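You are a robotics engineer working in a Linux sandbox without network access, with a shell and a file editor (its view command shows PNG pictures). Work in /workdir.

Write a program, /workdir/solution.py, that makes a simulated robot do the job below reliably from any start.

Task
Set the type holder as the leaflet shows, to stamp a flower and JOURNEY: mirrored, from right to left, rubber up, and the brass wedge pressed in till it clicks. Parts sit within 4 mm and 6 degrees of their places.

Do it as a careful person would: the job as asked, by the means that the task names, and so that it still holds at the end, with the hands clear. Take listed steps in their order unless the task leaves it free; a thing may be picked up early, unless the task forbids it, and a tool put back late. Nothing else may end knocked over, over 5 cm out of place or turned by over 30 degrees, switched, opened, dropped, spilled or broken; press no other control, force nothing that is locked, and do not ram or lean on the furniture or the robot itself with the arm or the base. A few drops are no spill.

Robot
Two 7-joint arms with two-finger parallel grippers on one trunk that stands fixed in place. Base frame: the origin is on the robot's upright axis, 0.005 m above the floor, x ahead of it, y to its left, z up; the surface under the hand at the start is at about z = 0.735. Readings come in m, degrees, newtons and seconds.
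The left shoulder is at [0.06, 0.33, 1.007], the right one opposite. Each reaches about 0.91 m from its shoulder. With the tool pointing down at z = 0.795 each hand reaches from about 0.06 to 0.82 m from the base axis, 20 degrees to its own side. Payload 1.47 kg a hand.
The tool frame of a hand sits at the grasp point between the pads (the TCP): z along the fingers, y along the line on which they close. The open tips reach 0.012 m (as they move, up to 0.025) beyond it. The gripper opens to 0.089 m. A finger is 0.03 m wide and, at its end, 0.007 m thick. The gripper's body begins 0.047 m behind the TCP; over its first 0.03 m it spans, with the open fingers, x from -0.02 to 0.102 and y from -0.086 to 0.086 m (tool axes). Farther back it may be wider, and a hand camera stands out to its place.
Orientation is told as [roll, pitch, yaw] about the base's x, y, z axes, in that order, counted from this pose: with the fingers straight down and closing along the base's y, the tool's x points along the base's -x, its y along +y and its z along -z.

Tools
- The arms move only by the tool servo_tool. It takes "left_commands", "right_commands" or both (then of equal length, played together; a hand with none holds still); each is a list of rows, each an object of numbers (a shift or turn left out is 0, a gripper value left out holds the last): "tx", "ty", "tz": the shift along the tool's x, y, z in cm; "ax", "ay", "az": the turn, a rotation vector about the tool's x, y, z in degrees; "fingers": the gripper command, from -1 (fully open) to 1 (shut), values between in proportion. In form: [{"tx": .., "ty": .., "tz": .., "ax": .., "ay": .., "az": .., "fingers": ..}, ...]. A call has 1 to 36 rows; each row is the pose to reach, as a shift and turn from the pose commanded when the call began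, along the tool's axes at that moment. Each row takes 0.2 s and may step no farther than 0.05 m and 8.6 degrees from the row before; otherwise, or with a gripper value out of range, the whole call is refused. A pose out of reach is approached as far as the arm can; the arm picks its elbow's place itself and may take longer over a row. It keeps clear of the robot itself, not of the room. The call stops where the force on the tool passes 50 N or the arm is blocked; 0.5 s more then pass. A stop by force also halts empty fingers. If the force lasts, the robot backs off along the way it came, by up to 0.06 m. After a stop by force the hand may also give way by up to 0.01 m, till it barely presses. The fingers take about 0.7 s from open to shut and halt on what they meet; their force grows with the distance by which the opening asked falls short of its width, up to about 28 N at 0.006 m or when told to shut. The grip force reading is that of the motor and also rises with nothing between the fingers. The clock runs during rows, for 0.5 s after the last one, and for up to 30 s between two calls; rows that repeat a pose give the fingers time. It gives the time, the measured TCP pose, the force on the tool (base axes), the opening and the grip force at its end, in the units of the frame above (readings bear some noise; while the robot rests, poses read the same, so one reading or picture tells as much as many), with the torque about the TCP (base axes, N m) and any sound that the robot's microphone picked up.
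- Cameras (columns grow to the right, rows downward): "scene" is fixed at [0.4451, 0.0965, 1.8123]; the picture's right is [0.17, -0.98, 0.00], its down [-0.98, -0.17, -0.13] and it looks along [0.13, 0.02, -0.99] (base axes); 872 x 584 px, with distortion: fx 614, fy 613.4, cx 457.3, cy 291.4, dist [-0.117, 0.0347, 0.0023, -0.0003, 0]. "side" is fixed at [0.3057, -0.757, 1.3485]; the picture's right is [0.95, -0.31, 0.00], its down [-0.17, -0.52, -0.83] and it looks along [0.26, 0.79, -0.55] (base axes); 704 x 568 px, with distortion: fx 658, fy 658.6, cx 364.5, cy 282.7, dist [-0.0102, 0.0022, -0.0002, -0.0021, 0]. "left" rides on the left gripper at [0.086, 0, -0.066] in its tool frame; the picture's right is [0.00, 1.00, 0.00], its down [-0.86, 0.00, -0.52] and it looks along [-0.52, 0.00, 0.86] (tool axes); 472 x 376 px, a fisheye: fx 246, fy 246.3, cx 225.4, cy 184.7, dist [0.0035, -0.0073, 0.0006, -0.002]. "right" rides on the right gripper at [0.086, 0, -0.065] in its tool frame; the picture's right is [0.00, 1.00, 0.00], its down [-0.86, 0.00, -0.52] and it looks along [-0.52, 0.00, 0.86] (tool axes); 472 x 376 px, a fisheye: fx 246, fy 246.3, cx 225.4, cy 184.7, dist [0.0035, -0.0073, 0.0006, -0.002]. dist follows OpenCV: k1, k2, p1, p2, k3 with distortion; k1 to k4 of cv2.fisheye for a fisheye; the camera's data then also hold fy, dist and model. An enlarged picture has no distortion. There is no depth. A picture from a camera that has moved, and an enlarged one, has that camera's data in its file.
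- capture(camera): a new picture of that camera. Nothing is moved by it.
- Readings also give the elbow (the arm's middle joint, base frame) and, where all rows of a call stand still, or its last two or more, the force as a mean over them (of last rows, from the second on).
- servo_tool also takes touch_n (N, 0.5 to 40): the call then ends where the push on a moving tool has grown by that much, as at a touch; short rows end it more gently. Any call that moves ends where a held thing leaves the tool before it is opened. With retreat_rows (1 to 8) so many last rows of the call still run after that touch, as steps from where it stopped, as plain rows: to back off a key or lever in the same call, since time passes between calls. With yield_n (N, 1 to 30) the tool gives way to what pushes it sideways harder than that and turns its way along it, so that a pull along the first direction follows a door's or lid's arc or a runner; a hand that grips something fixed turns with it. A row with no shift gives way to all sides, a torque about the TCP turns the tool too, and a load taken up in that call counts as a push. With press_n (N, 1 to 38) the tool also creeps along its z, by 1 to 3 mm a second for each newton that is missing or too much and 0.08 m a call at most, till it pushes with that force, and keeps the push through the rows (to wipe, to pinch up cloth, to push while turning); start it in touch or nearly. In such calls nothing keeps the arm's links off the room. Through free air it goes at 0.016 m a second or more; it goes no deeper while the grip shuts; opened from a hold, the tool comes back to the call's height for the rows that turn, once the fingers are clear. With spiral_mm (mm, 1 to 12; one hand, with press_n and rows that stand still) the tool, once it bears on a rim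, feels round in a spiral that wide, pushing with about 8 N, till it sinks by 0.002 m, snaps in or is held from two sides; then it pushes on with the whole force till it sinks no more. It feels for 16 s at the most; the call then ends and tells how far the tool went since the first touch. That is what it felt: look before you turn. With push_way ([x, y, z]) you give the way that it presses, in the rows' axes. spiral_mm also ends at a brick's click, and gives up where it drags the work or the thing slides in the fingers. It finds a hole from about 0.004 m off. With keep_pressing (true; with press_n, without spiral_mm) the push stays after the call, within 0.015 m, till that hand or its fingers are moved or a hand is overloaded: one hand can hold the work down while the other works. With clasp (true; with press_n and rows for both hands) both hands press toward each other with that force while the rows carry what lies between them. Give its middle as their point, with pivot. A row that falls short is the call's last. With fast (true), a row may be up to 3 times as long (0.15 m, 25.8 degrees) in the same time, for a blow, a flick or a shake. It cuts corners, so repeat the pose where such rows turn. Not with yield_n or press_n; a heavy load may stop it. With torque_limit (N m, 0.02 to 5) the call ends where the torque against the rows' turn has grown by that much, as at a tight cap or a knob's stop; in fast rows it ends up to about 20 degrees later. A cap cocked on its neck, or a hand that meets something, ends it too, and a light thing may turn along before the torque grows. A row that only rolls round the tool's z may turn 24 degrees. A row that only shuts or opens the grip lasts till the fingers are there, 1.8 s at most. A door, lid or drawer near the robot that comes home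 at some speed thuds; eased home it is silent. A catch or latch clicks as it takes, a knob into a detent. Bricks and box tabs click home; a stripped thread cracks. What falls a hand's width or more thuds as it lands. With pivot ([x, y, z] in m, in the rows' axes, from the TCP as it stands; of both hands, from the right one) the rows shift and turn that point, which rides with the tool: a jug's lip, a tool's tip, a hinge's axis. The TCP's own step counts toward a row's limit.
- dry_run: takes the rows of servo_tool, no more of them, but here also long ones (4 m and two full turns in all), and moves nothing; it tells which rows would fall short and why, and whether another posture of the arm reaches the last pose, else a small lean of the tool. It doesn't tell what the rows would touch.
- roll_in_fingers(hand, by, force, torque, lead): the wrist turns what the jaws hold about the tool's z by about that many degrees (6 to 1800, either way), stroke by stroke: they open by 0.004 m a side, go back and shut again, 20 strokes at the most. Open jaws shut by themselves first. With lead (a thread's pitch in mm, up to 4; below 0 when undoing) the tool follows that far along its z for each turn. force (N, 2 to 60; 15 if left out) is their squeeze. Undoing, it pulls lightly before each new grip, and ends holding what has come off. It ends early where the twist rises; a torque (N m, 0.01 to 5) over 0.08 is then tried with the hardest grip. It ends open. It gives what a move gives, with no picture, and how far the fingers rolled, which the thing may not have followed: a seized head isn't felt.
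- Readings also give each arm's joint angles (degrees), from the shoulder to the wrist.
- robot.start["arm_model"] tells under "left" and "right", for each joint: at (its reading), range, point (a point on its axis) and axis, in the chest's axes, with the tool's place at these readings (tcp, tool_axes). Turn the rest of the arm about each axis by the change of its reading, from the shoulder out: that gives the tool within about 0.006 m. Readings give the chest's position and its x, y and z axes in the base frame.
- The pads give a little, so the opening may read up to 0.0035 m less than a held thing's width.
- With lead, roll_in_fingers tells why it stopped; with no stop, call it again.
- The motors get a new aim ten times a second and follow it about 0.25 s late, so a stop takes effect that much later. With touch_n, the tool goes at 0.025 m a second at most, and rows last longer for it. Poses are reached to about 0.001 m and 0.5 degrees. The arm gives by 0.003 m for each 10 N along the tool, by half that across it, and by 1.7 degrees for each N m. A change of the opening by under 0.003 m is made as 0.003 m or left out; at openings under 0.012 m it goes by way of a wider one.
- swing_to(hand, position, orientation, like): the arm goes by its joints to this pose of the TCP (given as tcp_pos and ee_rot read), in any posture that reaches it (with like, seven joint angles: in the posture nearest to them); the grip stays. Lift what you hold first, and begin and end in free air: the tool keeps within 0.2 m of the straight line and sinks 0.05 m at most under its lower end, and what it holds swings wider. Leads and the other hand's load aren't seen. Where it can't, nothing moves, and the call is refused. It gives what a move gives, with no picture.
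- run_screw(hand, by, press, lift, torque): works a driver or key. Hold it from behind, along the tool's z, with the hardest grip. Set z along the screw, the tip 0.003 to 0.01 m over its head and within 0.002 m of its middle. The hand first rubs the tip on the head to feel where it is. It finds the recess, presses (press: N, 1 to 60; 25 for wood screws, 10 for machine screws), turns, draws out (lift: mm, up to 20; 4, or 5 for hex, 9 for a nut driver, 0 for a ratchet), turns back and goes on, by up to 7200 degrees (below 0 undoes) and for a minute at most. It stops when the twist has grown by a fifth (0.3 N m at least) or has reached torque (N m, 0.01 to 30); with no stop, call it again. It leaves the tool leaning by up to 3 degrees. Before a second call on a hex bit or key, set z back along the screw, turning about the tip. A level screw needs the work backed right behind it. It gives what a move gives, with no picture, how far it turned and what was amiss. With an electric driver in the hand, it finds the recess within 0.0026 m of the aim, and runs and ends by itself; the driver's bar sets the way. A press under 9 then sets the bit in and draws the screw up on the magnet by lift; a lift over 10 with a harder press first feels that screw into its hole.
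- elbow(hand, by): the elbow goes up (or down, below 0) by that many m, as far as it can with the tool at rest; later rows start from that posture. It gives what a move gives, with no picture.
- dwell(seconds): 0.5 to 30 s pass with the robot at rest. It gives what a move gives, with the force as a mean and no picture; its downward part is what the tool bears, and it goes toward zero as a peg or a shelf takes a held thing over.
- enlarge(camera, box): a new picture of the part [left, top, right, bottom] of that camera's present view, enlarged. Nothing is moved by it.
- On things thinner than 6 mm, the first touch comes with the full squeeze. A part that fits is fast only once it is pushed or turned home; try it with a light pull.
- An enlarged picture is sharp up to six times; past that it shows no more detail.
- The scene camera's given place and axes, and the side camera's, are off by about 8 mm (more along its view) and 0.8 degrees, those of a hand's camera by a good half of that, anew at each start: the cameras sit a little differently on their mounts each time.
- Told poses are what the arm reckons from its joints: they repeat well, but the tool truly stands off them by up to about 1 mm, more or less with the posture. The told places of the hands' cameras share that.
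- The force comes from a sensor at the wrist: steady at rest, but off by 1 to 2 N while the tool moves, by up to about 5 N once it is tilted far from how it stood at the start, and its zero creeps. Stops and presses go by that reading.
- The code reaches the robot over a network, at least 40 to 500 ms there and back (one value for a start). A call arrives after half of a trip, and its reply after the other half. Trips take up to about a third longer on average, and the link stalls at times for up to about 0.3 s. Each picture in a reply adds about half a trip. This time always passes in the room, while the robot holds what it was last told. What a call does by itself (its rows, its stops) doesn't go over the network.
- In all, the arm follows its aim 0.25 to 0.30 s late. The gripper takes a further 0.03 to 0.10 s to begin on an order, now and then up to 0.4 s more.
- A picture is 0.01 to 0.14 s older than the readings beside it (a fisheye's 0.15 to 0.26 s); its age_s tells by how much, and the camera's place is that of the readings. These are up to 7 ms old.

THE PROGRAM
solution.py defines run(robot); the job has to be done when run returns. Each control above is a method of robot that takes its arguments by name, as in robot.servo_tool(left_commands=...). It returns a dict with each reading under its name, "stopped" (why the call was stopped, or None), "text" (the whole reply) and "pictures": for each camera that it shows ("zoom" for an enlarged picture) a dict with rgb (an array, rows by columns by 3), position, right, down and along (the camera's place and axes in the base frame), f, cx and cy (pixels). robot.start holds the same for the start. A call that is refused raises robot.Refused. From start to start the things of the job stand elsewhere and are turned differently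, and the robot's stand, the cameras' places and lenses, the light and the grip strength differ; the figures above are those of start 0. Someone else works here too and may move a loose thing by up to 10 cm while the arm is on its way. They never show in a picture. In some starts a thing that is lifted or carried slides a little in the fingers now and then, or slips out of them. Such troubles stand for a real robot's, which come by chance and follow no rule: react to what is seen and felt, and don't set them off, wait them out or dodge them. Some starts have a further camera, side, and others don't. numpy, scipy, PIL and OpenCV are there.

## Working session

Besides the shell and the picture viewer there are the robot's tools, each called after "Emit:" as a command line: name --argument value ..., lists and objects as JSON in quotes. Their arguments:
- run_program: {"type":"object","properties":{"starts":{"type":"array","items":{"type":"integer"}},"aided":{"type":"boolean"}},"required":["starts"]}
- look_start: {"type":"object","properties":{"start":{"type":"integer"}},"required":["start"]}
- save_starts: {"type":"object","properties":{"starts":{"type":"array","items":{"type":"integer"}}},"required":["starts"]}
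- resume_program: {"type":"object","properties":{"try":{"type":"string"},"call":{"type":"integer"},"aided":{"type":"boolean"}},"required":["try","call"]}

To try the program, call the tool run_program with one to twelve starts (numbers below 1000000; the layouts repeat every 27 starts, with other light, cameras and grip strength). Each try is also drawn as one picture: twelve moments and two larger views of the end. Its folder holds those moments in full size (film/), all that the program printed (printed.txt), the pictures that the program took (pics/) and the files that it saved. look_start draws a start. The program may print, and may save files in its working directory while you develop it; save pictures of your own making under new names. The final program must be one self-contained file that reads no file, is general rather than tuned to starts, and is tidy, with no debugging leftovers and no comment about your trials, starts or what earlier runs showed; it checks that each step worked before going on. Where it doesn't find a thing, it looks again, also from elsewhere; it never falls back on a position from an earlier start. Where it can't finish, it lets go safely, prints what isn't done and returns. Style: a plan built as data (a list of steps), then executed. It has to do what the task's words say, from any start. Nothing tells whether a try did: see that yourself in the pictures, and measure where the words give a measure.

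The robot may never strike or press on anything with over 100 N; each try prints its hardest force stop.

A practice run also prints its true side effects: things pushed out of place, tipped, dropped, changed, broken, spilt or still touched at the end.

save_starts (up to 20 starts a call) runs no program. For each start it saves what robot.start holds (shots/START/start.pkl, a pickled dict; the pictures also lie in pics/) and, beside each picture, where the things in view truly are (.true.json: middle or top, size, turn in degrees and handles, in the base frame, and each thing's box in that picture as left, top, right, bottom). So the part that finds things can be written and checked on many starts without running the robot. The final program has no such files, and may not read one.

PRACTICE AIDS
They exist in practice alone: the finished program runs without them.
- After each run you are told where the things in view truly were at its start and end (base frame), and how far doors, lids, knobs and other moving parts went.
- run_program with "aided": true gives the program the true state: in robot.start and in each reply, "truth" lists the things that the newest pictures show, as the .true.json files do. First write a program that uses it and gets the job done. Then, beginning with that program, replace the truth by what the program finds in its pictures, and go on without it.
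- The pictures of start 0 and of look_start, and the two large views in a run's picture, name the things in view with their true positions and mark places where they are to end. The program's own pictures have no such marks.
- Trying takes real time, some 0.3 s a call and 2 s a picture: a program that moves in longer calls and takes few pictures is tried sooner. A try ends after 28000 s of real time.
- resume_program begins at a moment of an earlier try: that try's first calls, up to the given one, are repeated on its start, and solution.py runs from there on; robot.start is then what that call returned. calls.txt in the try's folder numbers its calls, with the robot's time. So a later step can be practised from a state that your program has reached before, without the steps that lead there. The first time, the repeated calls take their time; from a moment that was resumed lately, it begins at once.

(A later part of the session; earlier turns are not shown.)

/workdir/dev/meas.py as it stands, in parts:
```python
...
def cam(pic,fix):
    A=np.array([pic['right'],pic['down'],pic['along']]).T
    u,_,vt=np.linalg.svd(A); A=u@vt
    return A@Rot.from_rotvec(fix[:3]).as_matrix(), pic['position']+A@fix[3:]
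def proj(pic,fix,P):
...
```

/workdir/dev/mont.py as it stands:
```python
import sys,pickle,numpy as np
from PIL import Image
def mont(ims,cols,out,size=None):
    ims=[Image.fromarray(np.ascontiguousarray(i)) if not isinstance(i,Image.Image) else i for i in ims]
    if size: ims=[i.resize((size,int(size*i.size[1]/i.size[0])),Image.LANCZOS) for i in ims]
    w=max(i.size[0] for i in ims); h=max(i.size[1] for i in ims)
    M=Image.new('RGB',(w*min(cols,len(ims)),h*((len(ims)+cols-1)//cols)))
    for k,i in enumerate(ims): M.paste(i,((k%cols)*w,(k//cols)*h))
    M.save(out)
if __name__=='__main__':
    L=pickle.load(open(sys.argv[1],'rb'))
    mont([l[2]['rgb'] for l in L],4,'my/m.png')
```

View /workdir/my/m.png

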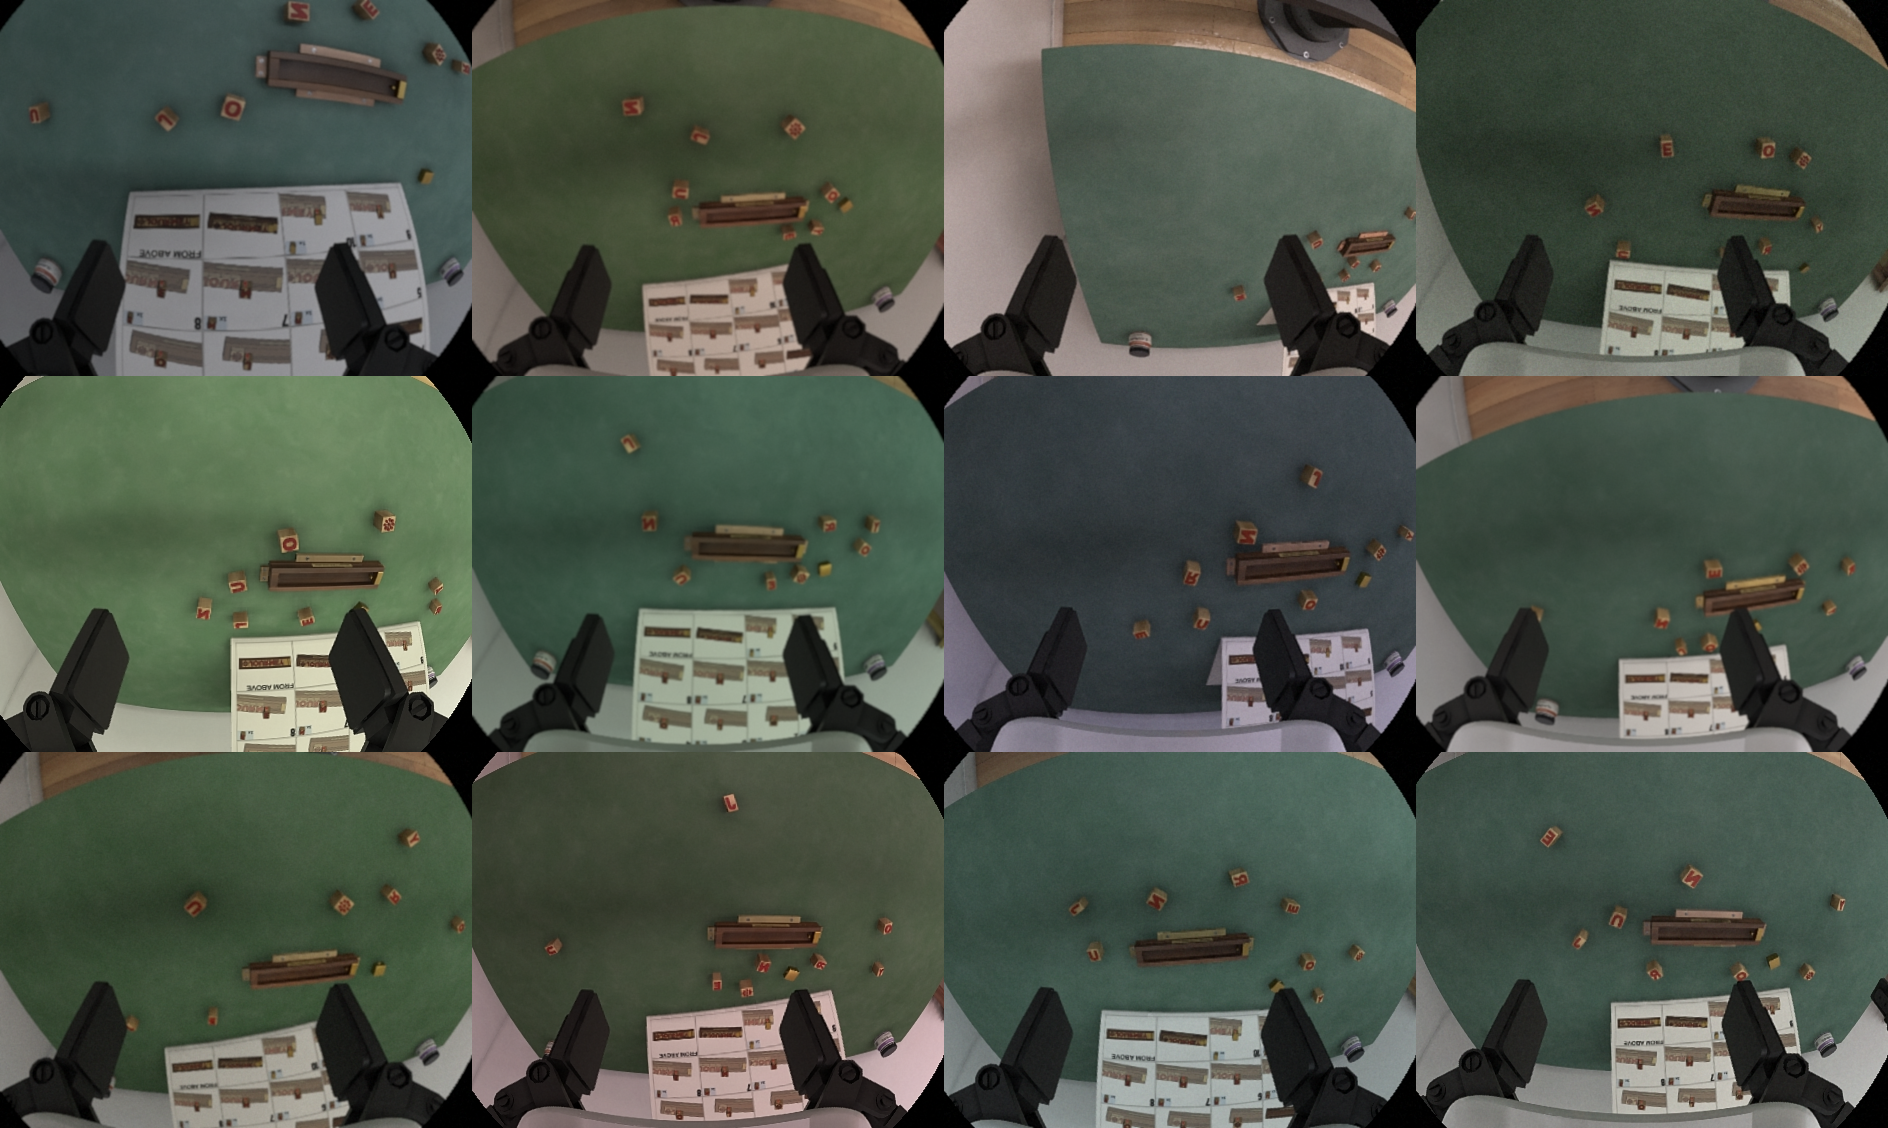

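```bash
mkdir -p /workdir/src && cd /workdir && cat > src/a_shapes.py <<'EOF'
"""Set a word stamp: a flower and JOURNEY go into the type holder, then the brass wedge is pressed in.

The scene camera finds the parts, a hand camera measures them from close by, and touch ends every
set-down. Shapes are given in mm at the kit's nominal size; all else is in m, degrees and N.
"""
import itertools
from dataclasses import dataclass, field

import cv2
import numpy as np
from scipy.ndimage import gaussian_filter1d
from scipy.spatial.transform import Rotation

MM = 0.001
UP = np.array([0.0, 0.0, 1.0])


class Trouble(Exception):
    """A step did not go as meant; the text says what was seen or felt."""


# ------------------------------------------------------------------------------------------------
# Poses
# ------------------------------------------------------------------------------------------------

def turn(axis, degrees):
    """The 4 x 4 pose of a turn about the axis 'x', 'y' or 'z'."""
    i, j = {"x": (1, 2), "y": (2, 0), "z": (0, 1)}[axis]
    pose = np.eye(4)
    pose[i, i] = pose[j, j] = np.cos(np.radians(degrees))
    pose[j, i] = np.sin(np.radians(degrees))
    pose[i, j] = -pose[j, i]
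    return pose


def shift(x=0.0, y=0.0, z=0.0):
    pose = np.eye(4)
    pose[:3, 3] = x, y, z
    return pose


def nudge(x):
    """The pose of a shift x[:3] with a turn by the rotation vector x[3:6] (degrees)."""
    pose = shift(*x[:3])
    pose[:3, :3] = cv2.Rodrigues(np.radians(np.asarray(x[3:6], float)))[0]
    return pose


def carry(pose, points):
    return np.asarray(points, float) @ pose[:3, :3].T + pose[:3, 3]


def inverse(pose):
    return np.linalg.inv(pose)


def unit(vectors):
    return vectors / np.maximum(np.linalg.norm(vectors, axis=-1, keepdims=True), 1e-12)


def wrap(degrees):
    return (degrees + 180.0) % 360.0 - 180.0


def bearing(vector):
    return float(np.degrees(np.arctan2(vector[1], vector[0])))


def angle_between(a, b):
    """The size of the turn from one pose to another."""
    return float(np.degrees(np.arccos(np.clip((np.trace(a[:3, :3].T @ b[:3, :3]) - 1) / 2, -1, 1))))


def corners(low, high):
    return np.array(list(itertools.product(*zip(low, high))), float)


# ------------------------------------------------------------------------------------------------
# The kit. A part's frame is at the middle of its foot: x along the line of type towards the
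# flower's end, y towards the top of the letters, z up. The holder's frame is turned alike.
# ------------------------------------------------------------------------------------------------

DEPTH, WOOD_HEIGHT, TYPE_HEIGHT = 24.0, 25.0, 27.8
HOLDER_LENGTH, HOLDER_WIDTH, HOLDER_HEIGHT = 193.4, 42.0, 23.1
END_WALL, CHANNEL_WIDTH, FLOOR_HEIGHT, PIN_FROM_END = 10.8, 24.8, 11.6, 19.0
EDGE_RADIUS = 0.8


def outline(text):
    return np.array([point.split(",") for point in text.split()], float)


def with_half_turn(points):
    return np.vstack([points, -points])


def with_mirror_image(points):
    return np.vstack([points, points[::-1] * [-1, 1]])


def arc(x, radius, start, end, count):
    angles = np.radians(np.linspace(start, end, count))
    return np.column_stack([x + radius * np.cos(angles), radius * np.sin(angles)])


PETAL = np.vstack([arc(7.93, 2.28, -123, 123, 11), [3.75, 0.0]])

# The raised rubber as seen from above; it lies to the left of each outline.
GLYPHS = {
    "flower": [arc(0, 2.47, 0, 337.5, 16)] + [PETAL @ turn("z", a)[:2, :2] for a in range(0, 360, 45)],
    "J": [outline("-5.5,9.5 -5.5,-3.3 -5.2,-5.5 -4.65,-6.9 -3.5,-8.45 -2.1,-9.2 -0.4,-9.55 1.2,-9.5 "
                  "2.1,-9.2 3.5,-8.45 4.6,-7.05 5.1,-5.8 5.4,-4.3 5.45,-2.45 1.5,-2.45 1.3,-4.05 0.9,-4.7 "
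                  "0.15,-5 -0.7,-4.65 -1.05,-4.05 -1.25,-2.7 -1.25,9.5")],
    "O": [with_half_turn(outline("0,9.55 -2.1,9.4 -4.4,8.8 -6.1,7.9 -7.2,7 -8.15,5.7 -8.9,4.2 -9.4,2.2 "
                                 "-9.55,0 -9.4,-2.2 -8.9,-4.2 -8.15,-5.7 -7.2,-7 -6.1,-7.9 -4.4,-8.8 -2.1,-9.4")),
          with_half_turn(outline("0.9,5.05 2.2,4.5 3.05,3.6 3.45,2.85 3.72,1.4 3.72,-1.4 3.45,-2.85 "
                                 "3.05,-3.6 2.2,-4.5 0.9,-5.05"))],
    "U": [with_mirror_image(outline("-0.5,-5 -1.7,-4.5 -2.5,-3.55 -2.85,-2.45 -2.9,9.5 -8.1,9.5 -8.1,-2.5 "
                                    "-7.85,-4.1 -7.4,-5.5 -6.8,-6.6 -5.6,-7.85 -4.55,-8.55 -2.8,-9.2 -0.7,-9.5"))],
    "R": [outline("7.35,9.52 -2.8,9.52 -4.5,8.9 -5.85,7.65 -6.85,5.3 -7,3.85 -6.85,2.4 -6.05,0.3 -5.35,-0.65 "
                  "-4.1,-1.55 -7.35,-9.5 -2.05,-9.5 0.65,-2.65 2.52,-2.65 2.52,-9.5 7.35,-9.5"),
          outline("-1.5,4.85 -0.7,5.2 2.48,5.2 2.48,1.66 -0.85,1.66 -1.75,2.3 -2.05,3.1 -2,4")],
    "N": [with_half_turn(outline("-3.6,9.52 -8.8,9.52 -8.8,-9.52 -3.85,-9.52 3.58,-0.4"))],
    "E": [outline("-5.95,9.52 -5.95,4.95 1.63,4.95 1.63,2.3 -4.9,2.3 -4.9,-2.05 1.63,-2.05 1.63,-5 "
                  "-6.17,-5 -6.17,-9.52 6.18,-9.52 6.18,9.52")],
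    "Y": [with_mirror_image(outline("-0.02,3.3 -2.5,9.52 -6.85,9.52 -1.97,-2.2 -1.97,-9.52"))],
}


@dataclass
class Part:
    name: str
    size: np.ndarray      # width along the line, depth, height
    body: np.ndarray      # corners of the convex body, set in by its edges' radius
    radius: float
    glyph: list           # outlines of the rubber; empty for the wedge
    alike: tuple          # turns about z that leave it the same

    @property
    def middle(self):
        return UP * self.size[2] / 2


def type_block(name, width, alike=(0,)):
    inner = np.array([width / 2, DEPTH / 2, WOOD_HEIGHT]) - EDGE_RADIUS
    body = corners([-inner[0], -inner[1], EDGE_RADIUS], inner)
    return Part(name, np.array([width, DEPTH, TYPE_HEIGHT]), body, EDGE_RADIUS, GLYPHS[name], alike)


WEDGE = Part("wedge", np.array([15.4, DEPTH, 23.1]),
             np.vstack([corners([-7.7, -12, 5.8], [7.7, 12, 23.1]), corners([-6.4, -11.7, 0], [6.4, 11.7, 0])[::2]]),
             0.0, [], (0, 180))
BLOCKS = [type_block("flower", 24.0, (0, 90, 180, 270)), type_block("J", 14.43),
          type_block("O", 22.57, (0, 180)), type_block("U", 19.69), type_block("R", 18.27),
          type_block("N", 21.12, (0, 180)), type_block("E", 15.86), type_block("Y", 17.13)]
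PARTS = {part.name: part for part in BLOCKS + [WEDGE]}

# The turns that lay a part on each of its faces; the first leaves it standing.
FACES = [np.eye(4), turn("y", 90), turn("y", -90), turn("x", 90), turn("x", -90), turn("x", 180)]


def line_places():
    """Each part's x in the holder: the blocks share the channel's slack, the wedge is on its pin."""
    pin, end = PIN_FROM_END - HOLDER_LENGTH / 2, HOLDER_LENGTH / 2 - END_WALL
    slack = end - pin - WEDGE.size[0] / 2 - sum(block.size[0] for block in BLOCKS)
    places = {WEDGE.name: pin}
    for block in BLOCKS:
        end -= slack / (len(BLOCKS) + 1) + block.size[0]
        places[block.name] = end + block.size[0] / 2
    return places


PLACES = line_places()


EOF
cat > src/b_vision.py <<'EOF'
# ------------------------------------------------------------------------------------------------
# Pictures
# ------------------------------------------------------------------------------------------------

class View:
    """A picture and its camera. `fix` corrects the camera's told place; `tone` is the mat's colour."""

    def __init__(self, picture, fix, tone):
        self.picture, self.fix, self.tone = picture, fix, tone
        u, _, vt = np.linalg.svd(np.column_stack([picture["right"], picture["down"], picture["along"]]))
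        self.told = shift(*picture["position"])
        self.told[:3, :3] = u @ vt
        self.cues = {}

    @property
    def eye(self):
        return (self.told @ self.fix)[:3, 3]

    def project(self, points):
        """The points' pixels, and the pixels to a metre at each."""
        camera, picture = self.told @ self.fix, self.picture
        local = (np.asarray(points, float) - camera[:3, 3]) @ camera[:3, :3]
        depth = np.maximum(local[..., 2], 1e-3)
        x, y = local[..., 0] / depth, local[..., 1] / depth
        r, k = np.hypot(x, y) + 1e-12, picture.get("dist")
        if picture.get("model") == "fisheye":
            a = np.arctan(r)
            gain = a * (1 + k[0] * a ** 2 + k[1] * a ** 4 + k[2] * a ** 6 + k[3] * a ** 8) / r
            x, y = x * gain, y * gain
        elif k is not None:
            q = np.minimum(r, 1.2) ** 2
            gain = 1 + k[0] * q + k[1] * q ** 2 + k[4] * q ** 3
            x, y = (x * gain + 2 * k[2] * x * y + k[3] * (r * r + 2 * x * x),
                    y * gain + 2 * k[3] * x * y + k[2] * (r * r + 2 * y * y))
        pixels = np.stack([picture["f"] * x + picture["cx"],
                           picture.get("fy", picture["f"]) * y + picture["cy"]], axis=-1)
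        return pixels, picture["f"] / depth

    def shows(self, points, margin=3.0):
        pixels = self.project(points)[0]
        rows, columns = self.picture["rgb"].shape[:2]
        return ((pixels > margin) & (pixels < np.array([columns, rows]) - 1 - margin)).all(axis=-1)

    def cue(self, name):
        """'colour': log RGB; 'red' and 'warm': how much redder and warmer than the mat."""
        if not self.cues:
            log = np.log(cv2.GaussianBlur(self.picture["rgb"].astype(np.float32), (0, 0), 0.8) + 6)
            red = log[..., 0] - log[..., 1] - np.float32(self.tone[0])
            warm = red + log[..., 0] - log[..., 2] - np.float32(self.tone[1])
            self.cues = {"colour": log, "red": red, "warm": warm, "solid": np.clip(warm, 0.15, 0.85)}
        return self.cues[name]

    def at(self, name, pixels):
        pixels = pixels.astype(np.float32)
        return cv2.remap(self.cue(name), pixels[..., 0], pixels[..., 1], cv2.INTER_LINEAR,
                         borderMode=cv2.BORDER_REPLICATE)

    def sample(self, name, points):
        """A cue at a grid of points."""
        return self.at(name, self.project(points)[0])


def level_grid(middle, half_x, half_y, step):
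    """Points of a level plane: x grows with the column, y with the row."""
    nx, ny = round(half_x / step), round(half_y / step)
    x, y = np.meshgrid(np.arange(-nx, nx + 1) * step, np.arange(-ny, ny + 1) * step)
    return np.stack([x, y, np.zeros_like(x)], axis=-1) + middle


def mat_tone(picture, grid):
    """The mat's log red/green and log red/blue: the usual colour among the greener half of the grid."""
    view = View(picture, np.eye(4), (0.0, 0.0))
    log = view.sample("colour", grid)[view.shows(grid)]
    tones = log[:, :1] - log[:, 1:]
    return np.median(tones[tones[:, 0] <= np.percentile(tones[:, 0], 70)], axis=0)


# ------------------------------------------------------------------------------------------------
# Fitting a shape's edges to pictures
# ------------------------------------------------------------------------------------------------

@dataclass
class Edges:
    """Points on edges, in a shape's frame. The cue falls off across them, `radius` beyond the point."""
    points: np.ndarray
    along: np.ndarray
    outward: np.ndarray
    radius: float
    cue: str

    def only(self, keep):
        return Edges(self.points[keep], self.along[keep], self.outward[keep], self.radius, self.cue)


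def edge_points(segments, spacing, radius, cue, margin=0.0):
    """Edges from (start, end, outward) triples, kept `margin` away from the ends."""
    rows = []
    for start, end, outward in segments:
        start, end = np.asarray(start, float), np.asarray(end, float)
        length = np.linalg.norm(end - start)
        if length > 2 * margin + 0.3:
            count = int(np.ceil((length - 2 * margin) / spacing))
            for way in margin + (np.arange(count) + 0.5) * (length - 2 * margin) / count:
                rows.append([start + (end - start) * way / length, (end - start) / length, outward])
    rows = np.array(rows, float).reshape(-1, 3, 3)
    return Edges(rows[:, 0], rows[:, 1], rows[:, 2], radius, cue)


def rubber_rim(part):
    segments = [((*a, TYPE_HEIGHT), (*b, TYPE_HEIGHT), unit(np.array([b[1] - a[1], a[0] - b[0], 0.0])))
                for line in part.glyph for a, b in zip(line, np.roll(line, -1, axis=0))]
    return edge_points(segments, 1.0, 0.0, "red", margin=0.25)


def rubber_mask(part):
    """The glyph at ten pixels to the mm, about the pixel (150, 150)."""
    mask = np.zeros((301, 301), np.uint8)
    return cv2.fillPoly(mask, [np.round(line * 10 + 150).astype(np.int32) for line in part.glyph], 1)


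RIMS = {block.name: rubber_rim(block) for block in BLOCKS}
RUBBER = {block.name: rubber_mask(block) for block in BLOCKS}


def meets_rubber(part, eye, points):
    """Whether the lines of sight through these points pass through the rubber."""
    rays, hit = points - eye, np.zeros(len(points), bool)
    for z in np.linspace(WOOD_HEIGHT, TYPE_HEIGHT, 5):
        where = eye[:2] + rays[:, :2] * ((z - eye[2]) / (rays[:, 2:] + 1e-9))
        index = np.clip(np.round(where * 10 + 150), 0, 300).astype(int)
        hit |= RUBBER[part.name][index[:, 1], index[:, 0]] > 0
    return hit


def glyph_edges(part, eye):
    """The border of the red as seen from the eye: the rubber's foot where its wall shows, else its top."""
    rim = RIMS[part.name]
    if unit(eye - UP * TYPE_HEIGHT)[2] < 0.3:
        return rim.only(np.zeros(len(rim.points), bool))
    points = rim.points.copy()
    points[((eye - points) * rim.outward).sum(axis=1) > 0, 2] = WOOD_HEIGHT
    free = ~meets_rubber(part, eye, points + 0.7 * rim.outward)
    return Edges(points, rim.along, rim.outward, 0.0, "red").only(free)


def silhouette_edges(part, eye, cue="solid"):
    """The outline of the part's body as seen from the eye."""
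    sight = unit(part.middle - eye)
    plane = np.linalg.svd(sight[None])[2][1:]
    rays = part.body - eye
    hull = cv2.convexHull(np.float32(100 * rays @ plane.T / (rays @ sight)[:, None]), returnPoints=False)[:, 0]
    segments = []
    for a, b in zip(part.body[hull], part.body[np.roll(hull, -1)]):
        outward = unit(np.cross(a - eye, b - eye))
        if np.linalg.norm(np.cross(b - a, sight)) > 2.5:
            segments.append((a, b, outward * np.sign(outward @ (a - part.middle))))
    edges = edge_points(segments, 1.2, part.radius, cue, margin=0.8)
    if part.glyph:
        edges = edges.only(~meets_rubber(part, eye, edges.points + (part.radius + 0.5) * edges.outward))
    return edges


def holder_edges(eye):
    """The rails' outer top edges and the brass stop's, where nothing of the holder shows beyond them."""
    x, y = HOLDER_LENGTH / 2 - EDGE_RADIUS, HOLDER_WIDTH / 2 - EDGE_RADIUS
    z, inner, stop = HOLDER_HEIGHT - EDGE_RADIUS, CHANNEL_WIDTH / 2, END_WALL - HOLDER_LENGTH / 2 - EDGE_RADIUS
    signs = list(itertools.product((-1, 1), (-1, 1)))
    on_mat = [((e * x, s * y, z), (e * (x - 32), s * y, z), (0, s, 0)) for e, s in signs]
    on_mat += [((e * x, s * y, z), (e * x, s * (inner + 1.5), z), (e, 0, 0)) for e, s in signs] * 3
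    others = [((-55, s * y, z), (55, s * y, z), (0, s, 0)) for s in (-1, 1)]
    others += [((stop, 2 - inner, z), (stop, inner - 2, z), (1, 0, 0))] * 2
    groups = [edge_points(on_mat, 2.0, EDGE_RADIUS, "solid", 1.0), edge_points(others, 2.5, EDGE_RADIUS, "colour")]
    return [e.only(((eye - e.points) * e.outward).sum(axis=1) < 0) for e in groups]


@dataclass
class Found:
    """Edge points with the pixels where the picture shows them."""
    view: View
    edges: Edges
    normals: np.ndarray
    pixels: np.ndarray
    clear: np.ndarray
    density: np.ndarray

    def misses(self, shape):
        """How far the shape's edges lie from those seen, in m."""
        pixels = self.view.project(carry(shape, self.edges.points))[0]
        return ((pixels - self.pixels) * self.normals).sum(axis=1) / self.density + self.edges.radius * MM


def find_edges(view, shape, edges, reach):
    """Look across each edge point, up to `reach` m either way, for the strongest step of its cue."""
    edges = edges.only(view.shows(carry(shape, edges.points), 6.0))
    if not len(edges.points):
        return None
    pixels = view.project(carry(shape, edges.points))[0]
    along = unit(view.project(carry(shape, edges.points + 0.1 * edges.along))[0] - pixels)
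    normals = np.column_stack([along[:, 1], -along[:, 0]])
    sight = unit(edges.points - carry(inverse(shape), view.eye))
    across = unit(np.cross(edges.along, sight))
    across *= np.sign((across * edges.outward).sum(axis=1))[:, None]
    density = ((view.project(carry(shape, edges.points + 0.1 * across))[0] - pixels) * normals).sum(axis=1)
    normals *= np.sign(density)[:, None]
    density = np.maximum(np.abs(density) / (0.1 * np.linalg.norm(shape[:3, 0])), 1.0)
    pixels = pixels + normals * (edges.radius * MM * density)[:, None]

    step = max(0.4, reach * np.median(density) / 16)
    ways = np.arange(-24, 25) * step
    profile = view.at(edges.cue, pixels[:, None] + ways[None, :, None] * normals[:, None])
    sigma = max(1.0, 0.8 / step)
    slope = -gaussian_filter1d(profile, sigma, axis=1, order=1, mode="nearest")
    slope = np.linalg.norm(slope, axis=2) if slope.ndim == 3 else slope
    span = max(reach * np.median(density), 2.5)
    best = np.clip((slope * np.exp(-0.5 * (ways / span) ** 2) * (np.abs(ways) <= span)).argmax(axis=1), 6, 42)
    row = np.arange(len(best))
    a, b, c = slope[row, best - 1], slope[row, best], slope[row, best + 1]
    way = ways[best] + step * np.clip(0.5 * (a - c) / np.minimum(a - 2 * b + c, -1e-9), -1, 1)
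    fall = profile[row, best - 6] - profile[row, best + 6]
    clear = (np.linalg.norm(fall, axis=1) if fall.ndim == 2 else fall) > 0.12
    return Found(view, edges, normals, pixels + normals * way[:, None], clear, density)


def fit(views, edges_from, model, spread, reaches, slack=0.1 * MM):
    """Fit a shape to the views.

    model(x) gives the matrix from the shape's mm to the base frame (and may set the views' fixes);
    x starts at zero and is expected within `spread`. edges_from(eye) lists the edges that show from
    an eye in the shape's frame. Returns x and the share of the edges that were seen where it puts them.
    """
    spread = np.asarray(spread, float)
    x, found = np.zeros(len(spread)), []

    def misses(at):
        shape = model(at)
        return np.concatenate([f.misses(shape) for f in found])

    for reach in reaches:
        shape = model(x)
        found = [find_edges(view, shape, edges, reach) for view in views
                 for edges in edges_from(carry(inverse(shape), view.eye))]
        found = [f for f in found if f is not None]
        if not found:
            return x, 0.0
        clear, noise = np.concatenate([f.clear for f in found]), max(slack, reach / 5)
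        for _ in range(4):
            miss = misses(x)
            slopes = np.column_stack([(misses(x + 1e-3 * d) - miss) / 1e-3 for d in np.diag(spread)])
            weight = 0.25 * clear / (noise ** 2 + miss ** 2)
            x = x - spread * np.linalg.solve(slopes.T @ (weight[:, None] * slopes) + np.eye(len(x)),
                                             slopes.T @ (weight * miss) + x / spread)
    allowed = np.maximum(2.5 * slack, 1.0 / np.concatenate([f.density for f in found]))
    return x, float(np.mean(clear & (np.abs(misses(x)) < allowed))) if len(clear) >= 20 else 0.0


EOF
cat > dev/m7.py <<'EOF'
import sys; sys.path.insert(0,'dev')
exec(open('src/a_shapes.py').read()+open('src/b_vision.py').read())
import pickle,time
from mont import mont
x,names,L=pickle.load(open('my/m1.pkl','rb')); f=np.load('my/fix19.npy'); fix=nudge(np.r_[f[3:],np.degrees(f[:3])])
print(PLACES)
s=0.982
def draw(view,shape,groups,k=2):
    im=cv2.resize(view.picture['rgb'],None,fx=k,fy=k)
    for e in groups:
        for u in view.project(carry(shape,e.points+e.outward*e.radius))[0]: cv2.circle(im,tuple(int(a) for a in u*k+0.5),2,(0,255,255),-1)
    return im
for WH in (24.5,25,25.3,25.6,26):
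  WOOD_HEIGHT=WH; out=[]; ims=[]; t=time.time()
  for tag,pic in L:
    if 'obl' not in tag: continue
    k=[i for i,n in enumerate(names) if tag.startswith(n)][0]; px,py,pz,a,w=x[9+5*k:14+5*k]
    key='flower' if 'flower' in tag else tag[7].upper(); part=type_block(key,PARTS[key].size[0])
    v=View(pic,fix,(-0.33,-0.2)); base=shift(px,py,0.7427)@turn('z',np.degrees(a))
    model=lambda x: base@nudge([x[0],x[1],x[2],0,0,x[3]])@np.diag([s*MM]*3+[1])
    xx,share=fit([v],lambda eye:[glyph_edges(part,eye)],model,[2e-3,2e-3,2e-3,3],[2e-3,1e-3,5e-4,3e-4])
    sh=model(xx); eye=carry(inverse(sh),v.eye)
    F=find_edges(v,sh,glyph_edges(part,eye),3e-4); m=F.misses(sh); base_=F.edges.points[:,2]<27
    S=find_edges(v,sh,silhouette_edges(part,eye),1e-3); ms=S.misses(sh); lo=S.edges.points[:,2]<1; hi=S.edges.points[:,2]>WH-1
    out.append([share,np.median(np.abs(m))*1e3,np.median(m[base_])*1e3,np.median(m[~base_])*1e3,np.median(ms[lo])*1e3,np.median(ms[hi])*1e3,xx[2]*1e3])
    ims.append(draw(v,sh,[F.edges,S.edges]))
  print(WH,np.round(np.nanmedian(out,0),3),np.min(out,0)[0],time.time()-t)
  if WH==25: mont(ims[::4][:6],3,'my/m.png',620)
EOF
python3 dev/m7.py
```

```text
{'wedge': -77.7, 'flower': np.float64(73.58555555555556), 'J': np.float64(54.05611111111111), 'O': np.float64(35.24166666666666), 'U': np.float64(13.797222222222215), 'R': np.float64(-5.4972222222222324), 'N': np.float64(-25.506666666666675), 'E': np.float64(-44.311111111111124), 'Y': np.float64(-61.12055555555557)}
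24.5 [ 0.643  0.051  0.084  0.014 -0.261 -0.194 -0.992] 0.5517241379310345 0.28586459159851074
25 [ 0.796  0.108  0.129  0.052 -0.395 -0.282 -1.519] 0.5057471264367817 0.26708030700683594
25.3 [ 0.881  0.079  0.087  0.043 -0.241 -0.231 -1.475] 0.6666666666666666 0.26799821853637695
25.6 [ 0.969  0.051  0.056  0.023 -0.041 -0.123 -0.935] 0.8666666666666667 0.29114437103271484
26 [ 1.     0.022  0.014  0.013  0.235 -0.01  -0.043] 0.978021978021978 0.2768585681915283
```

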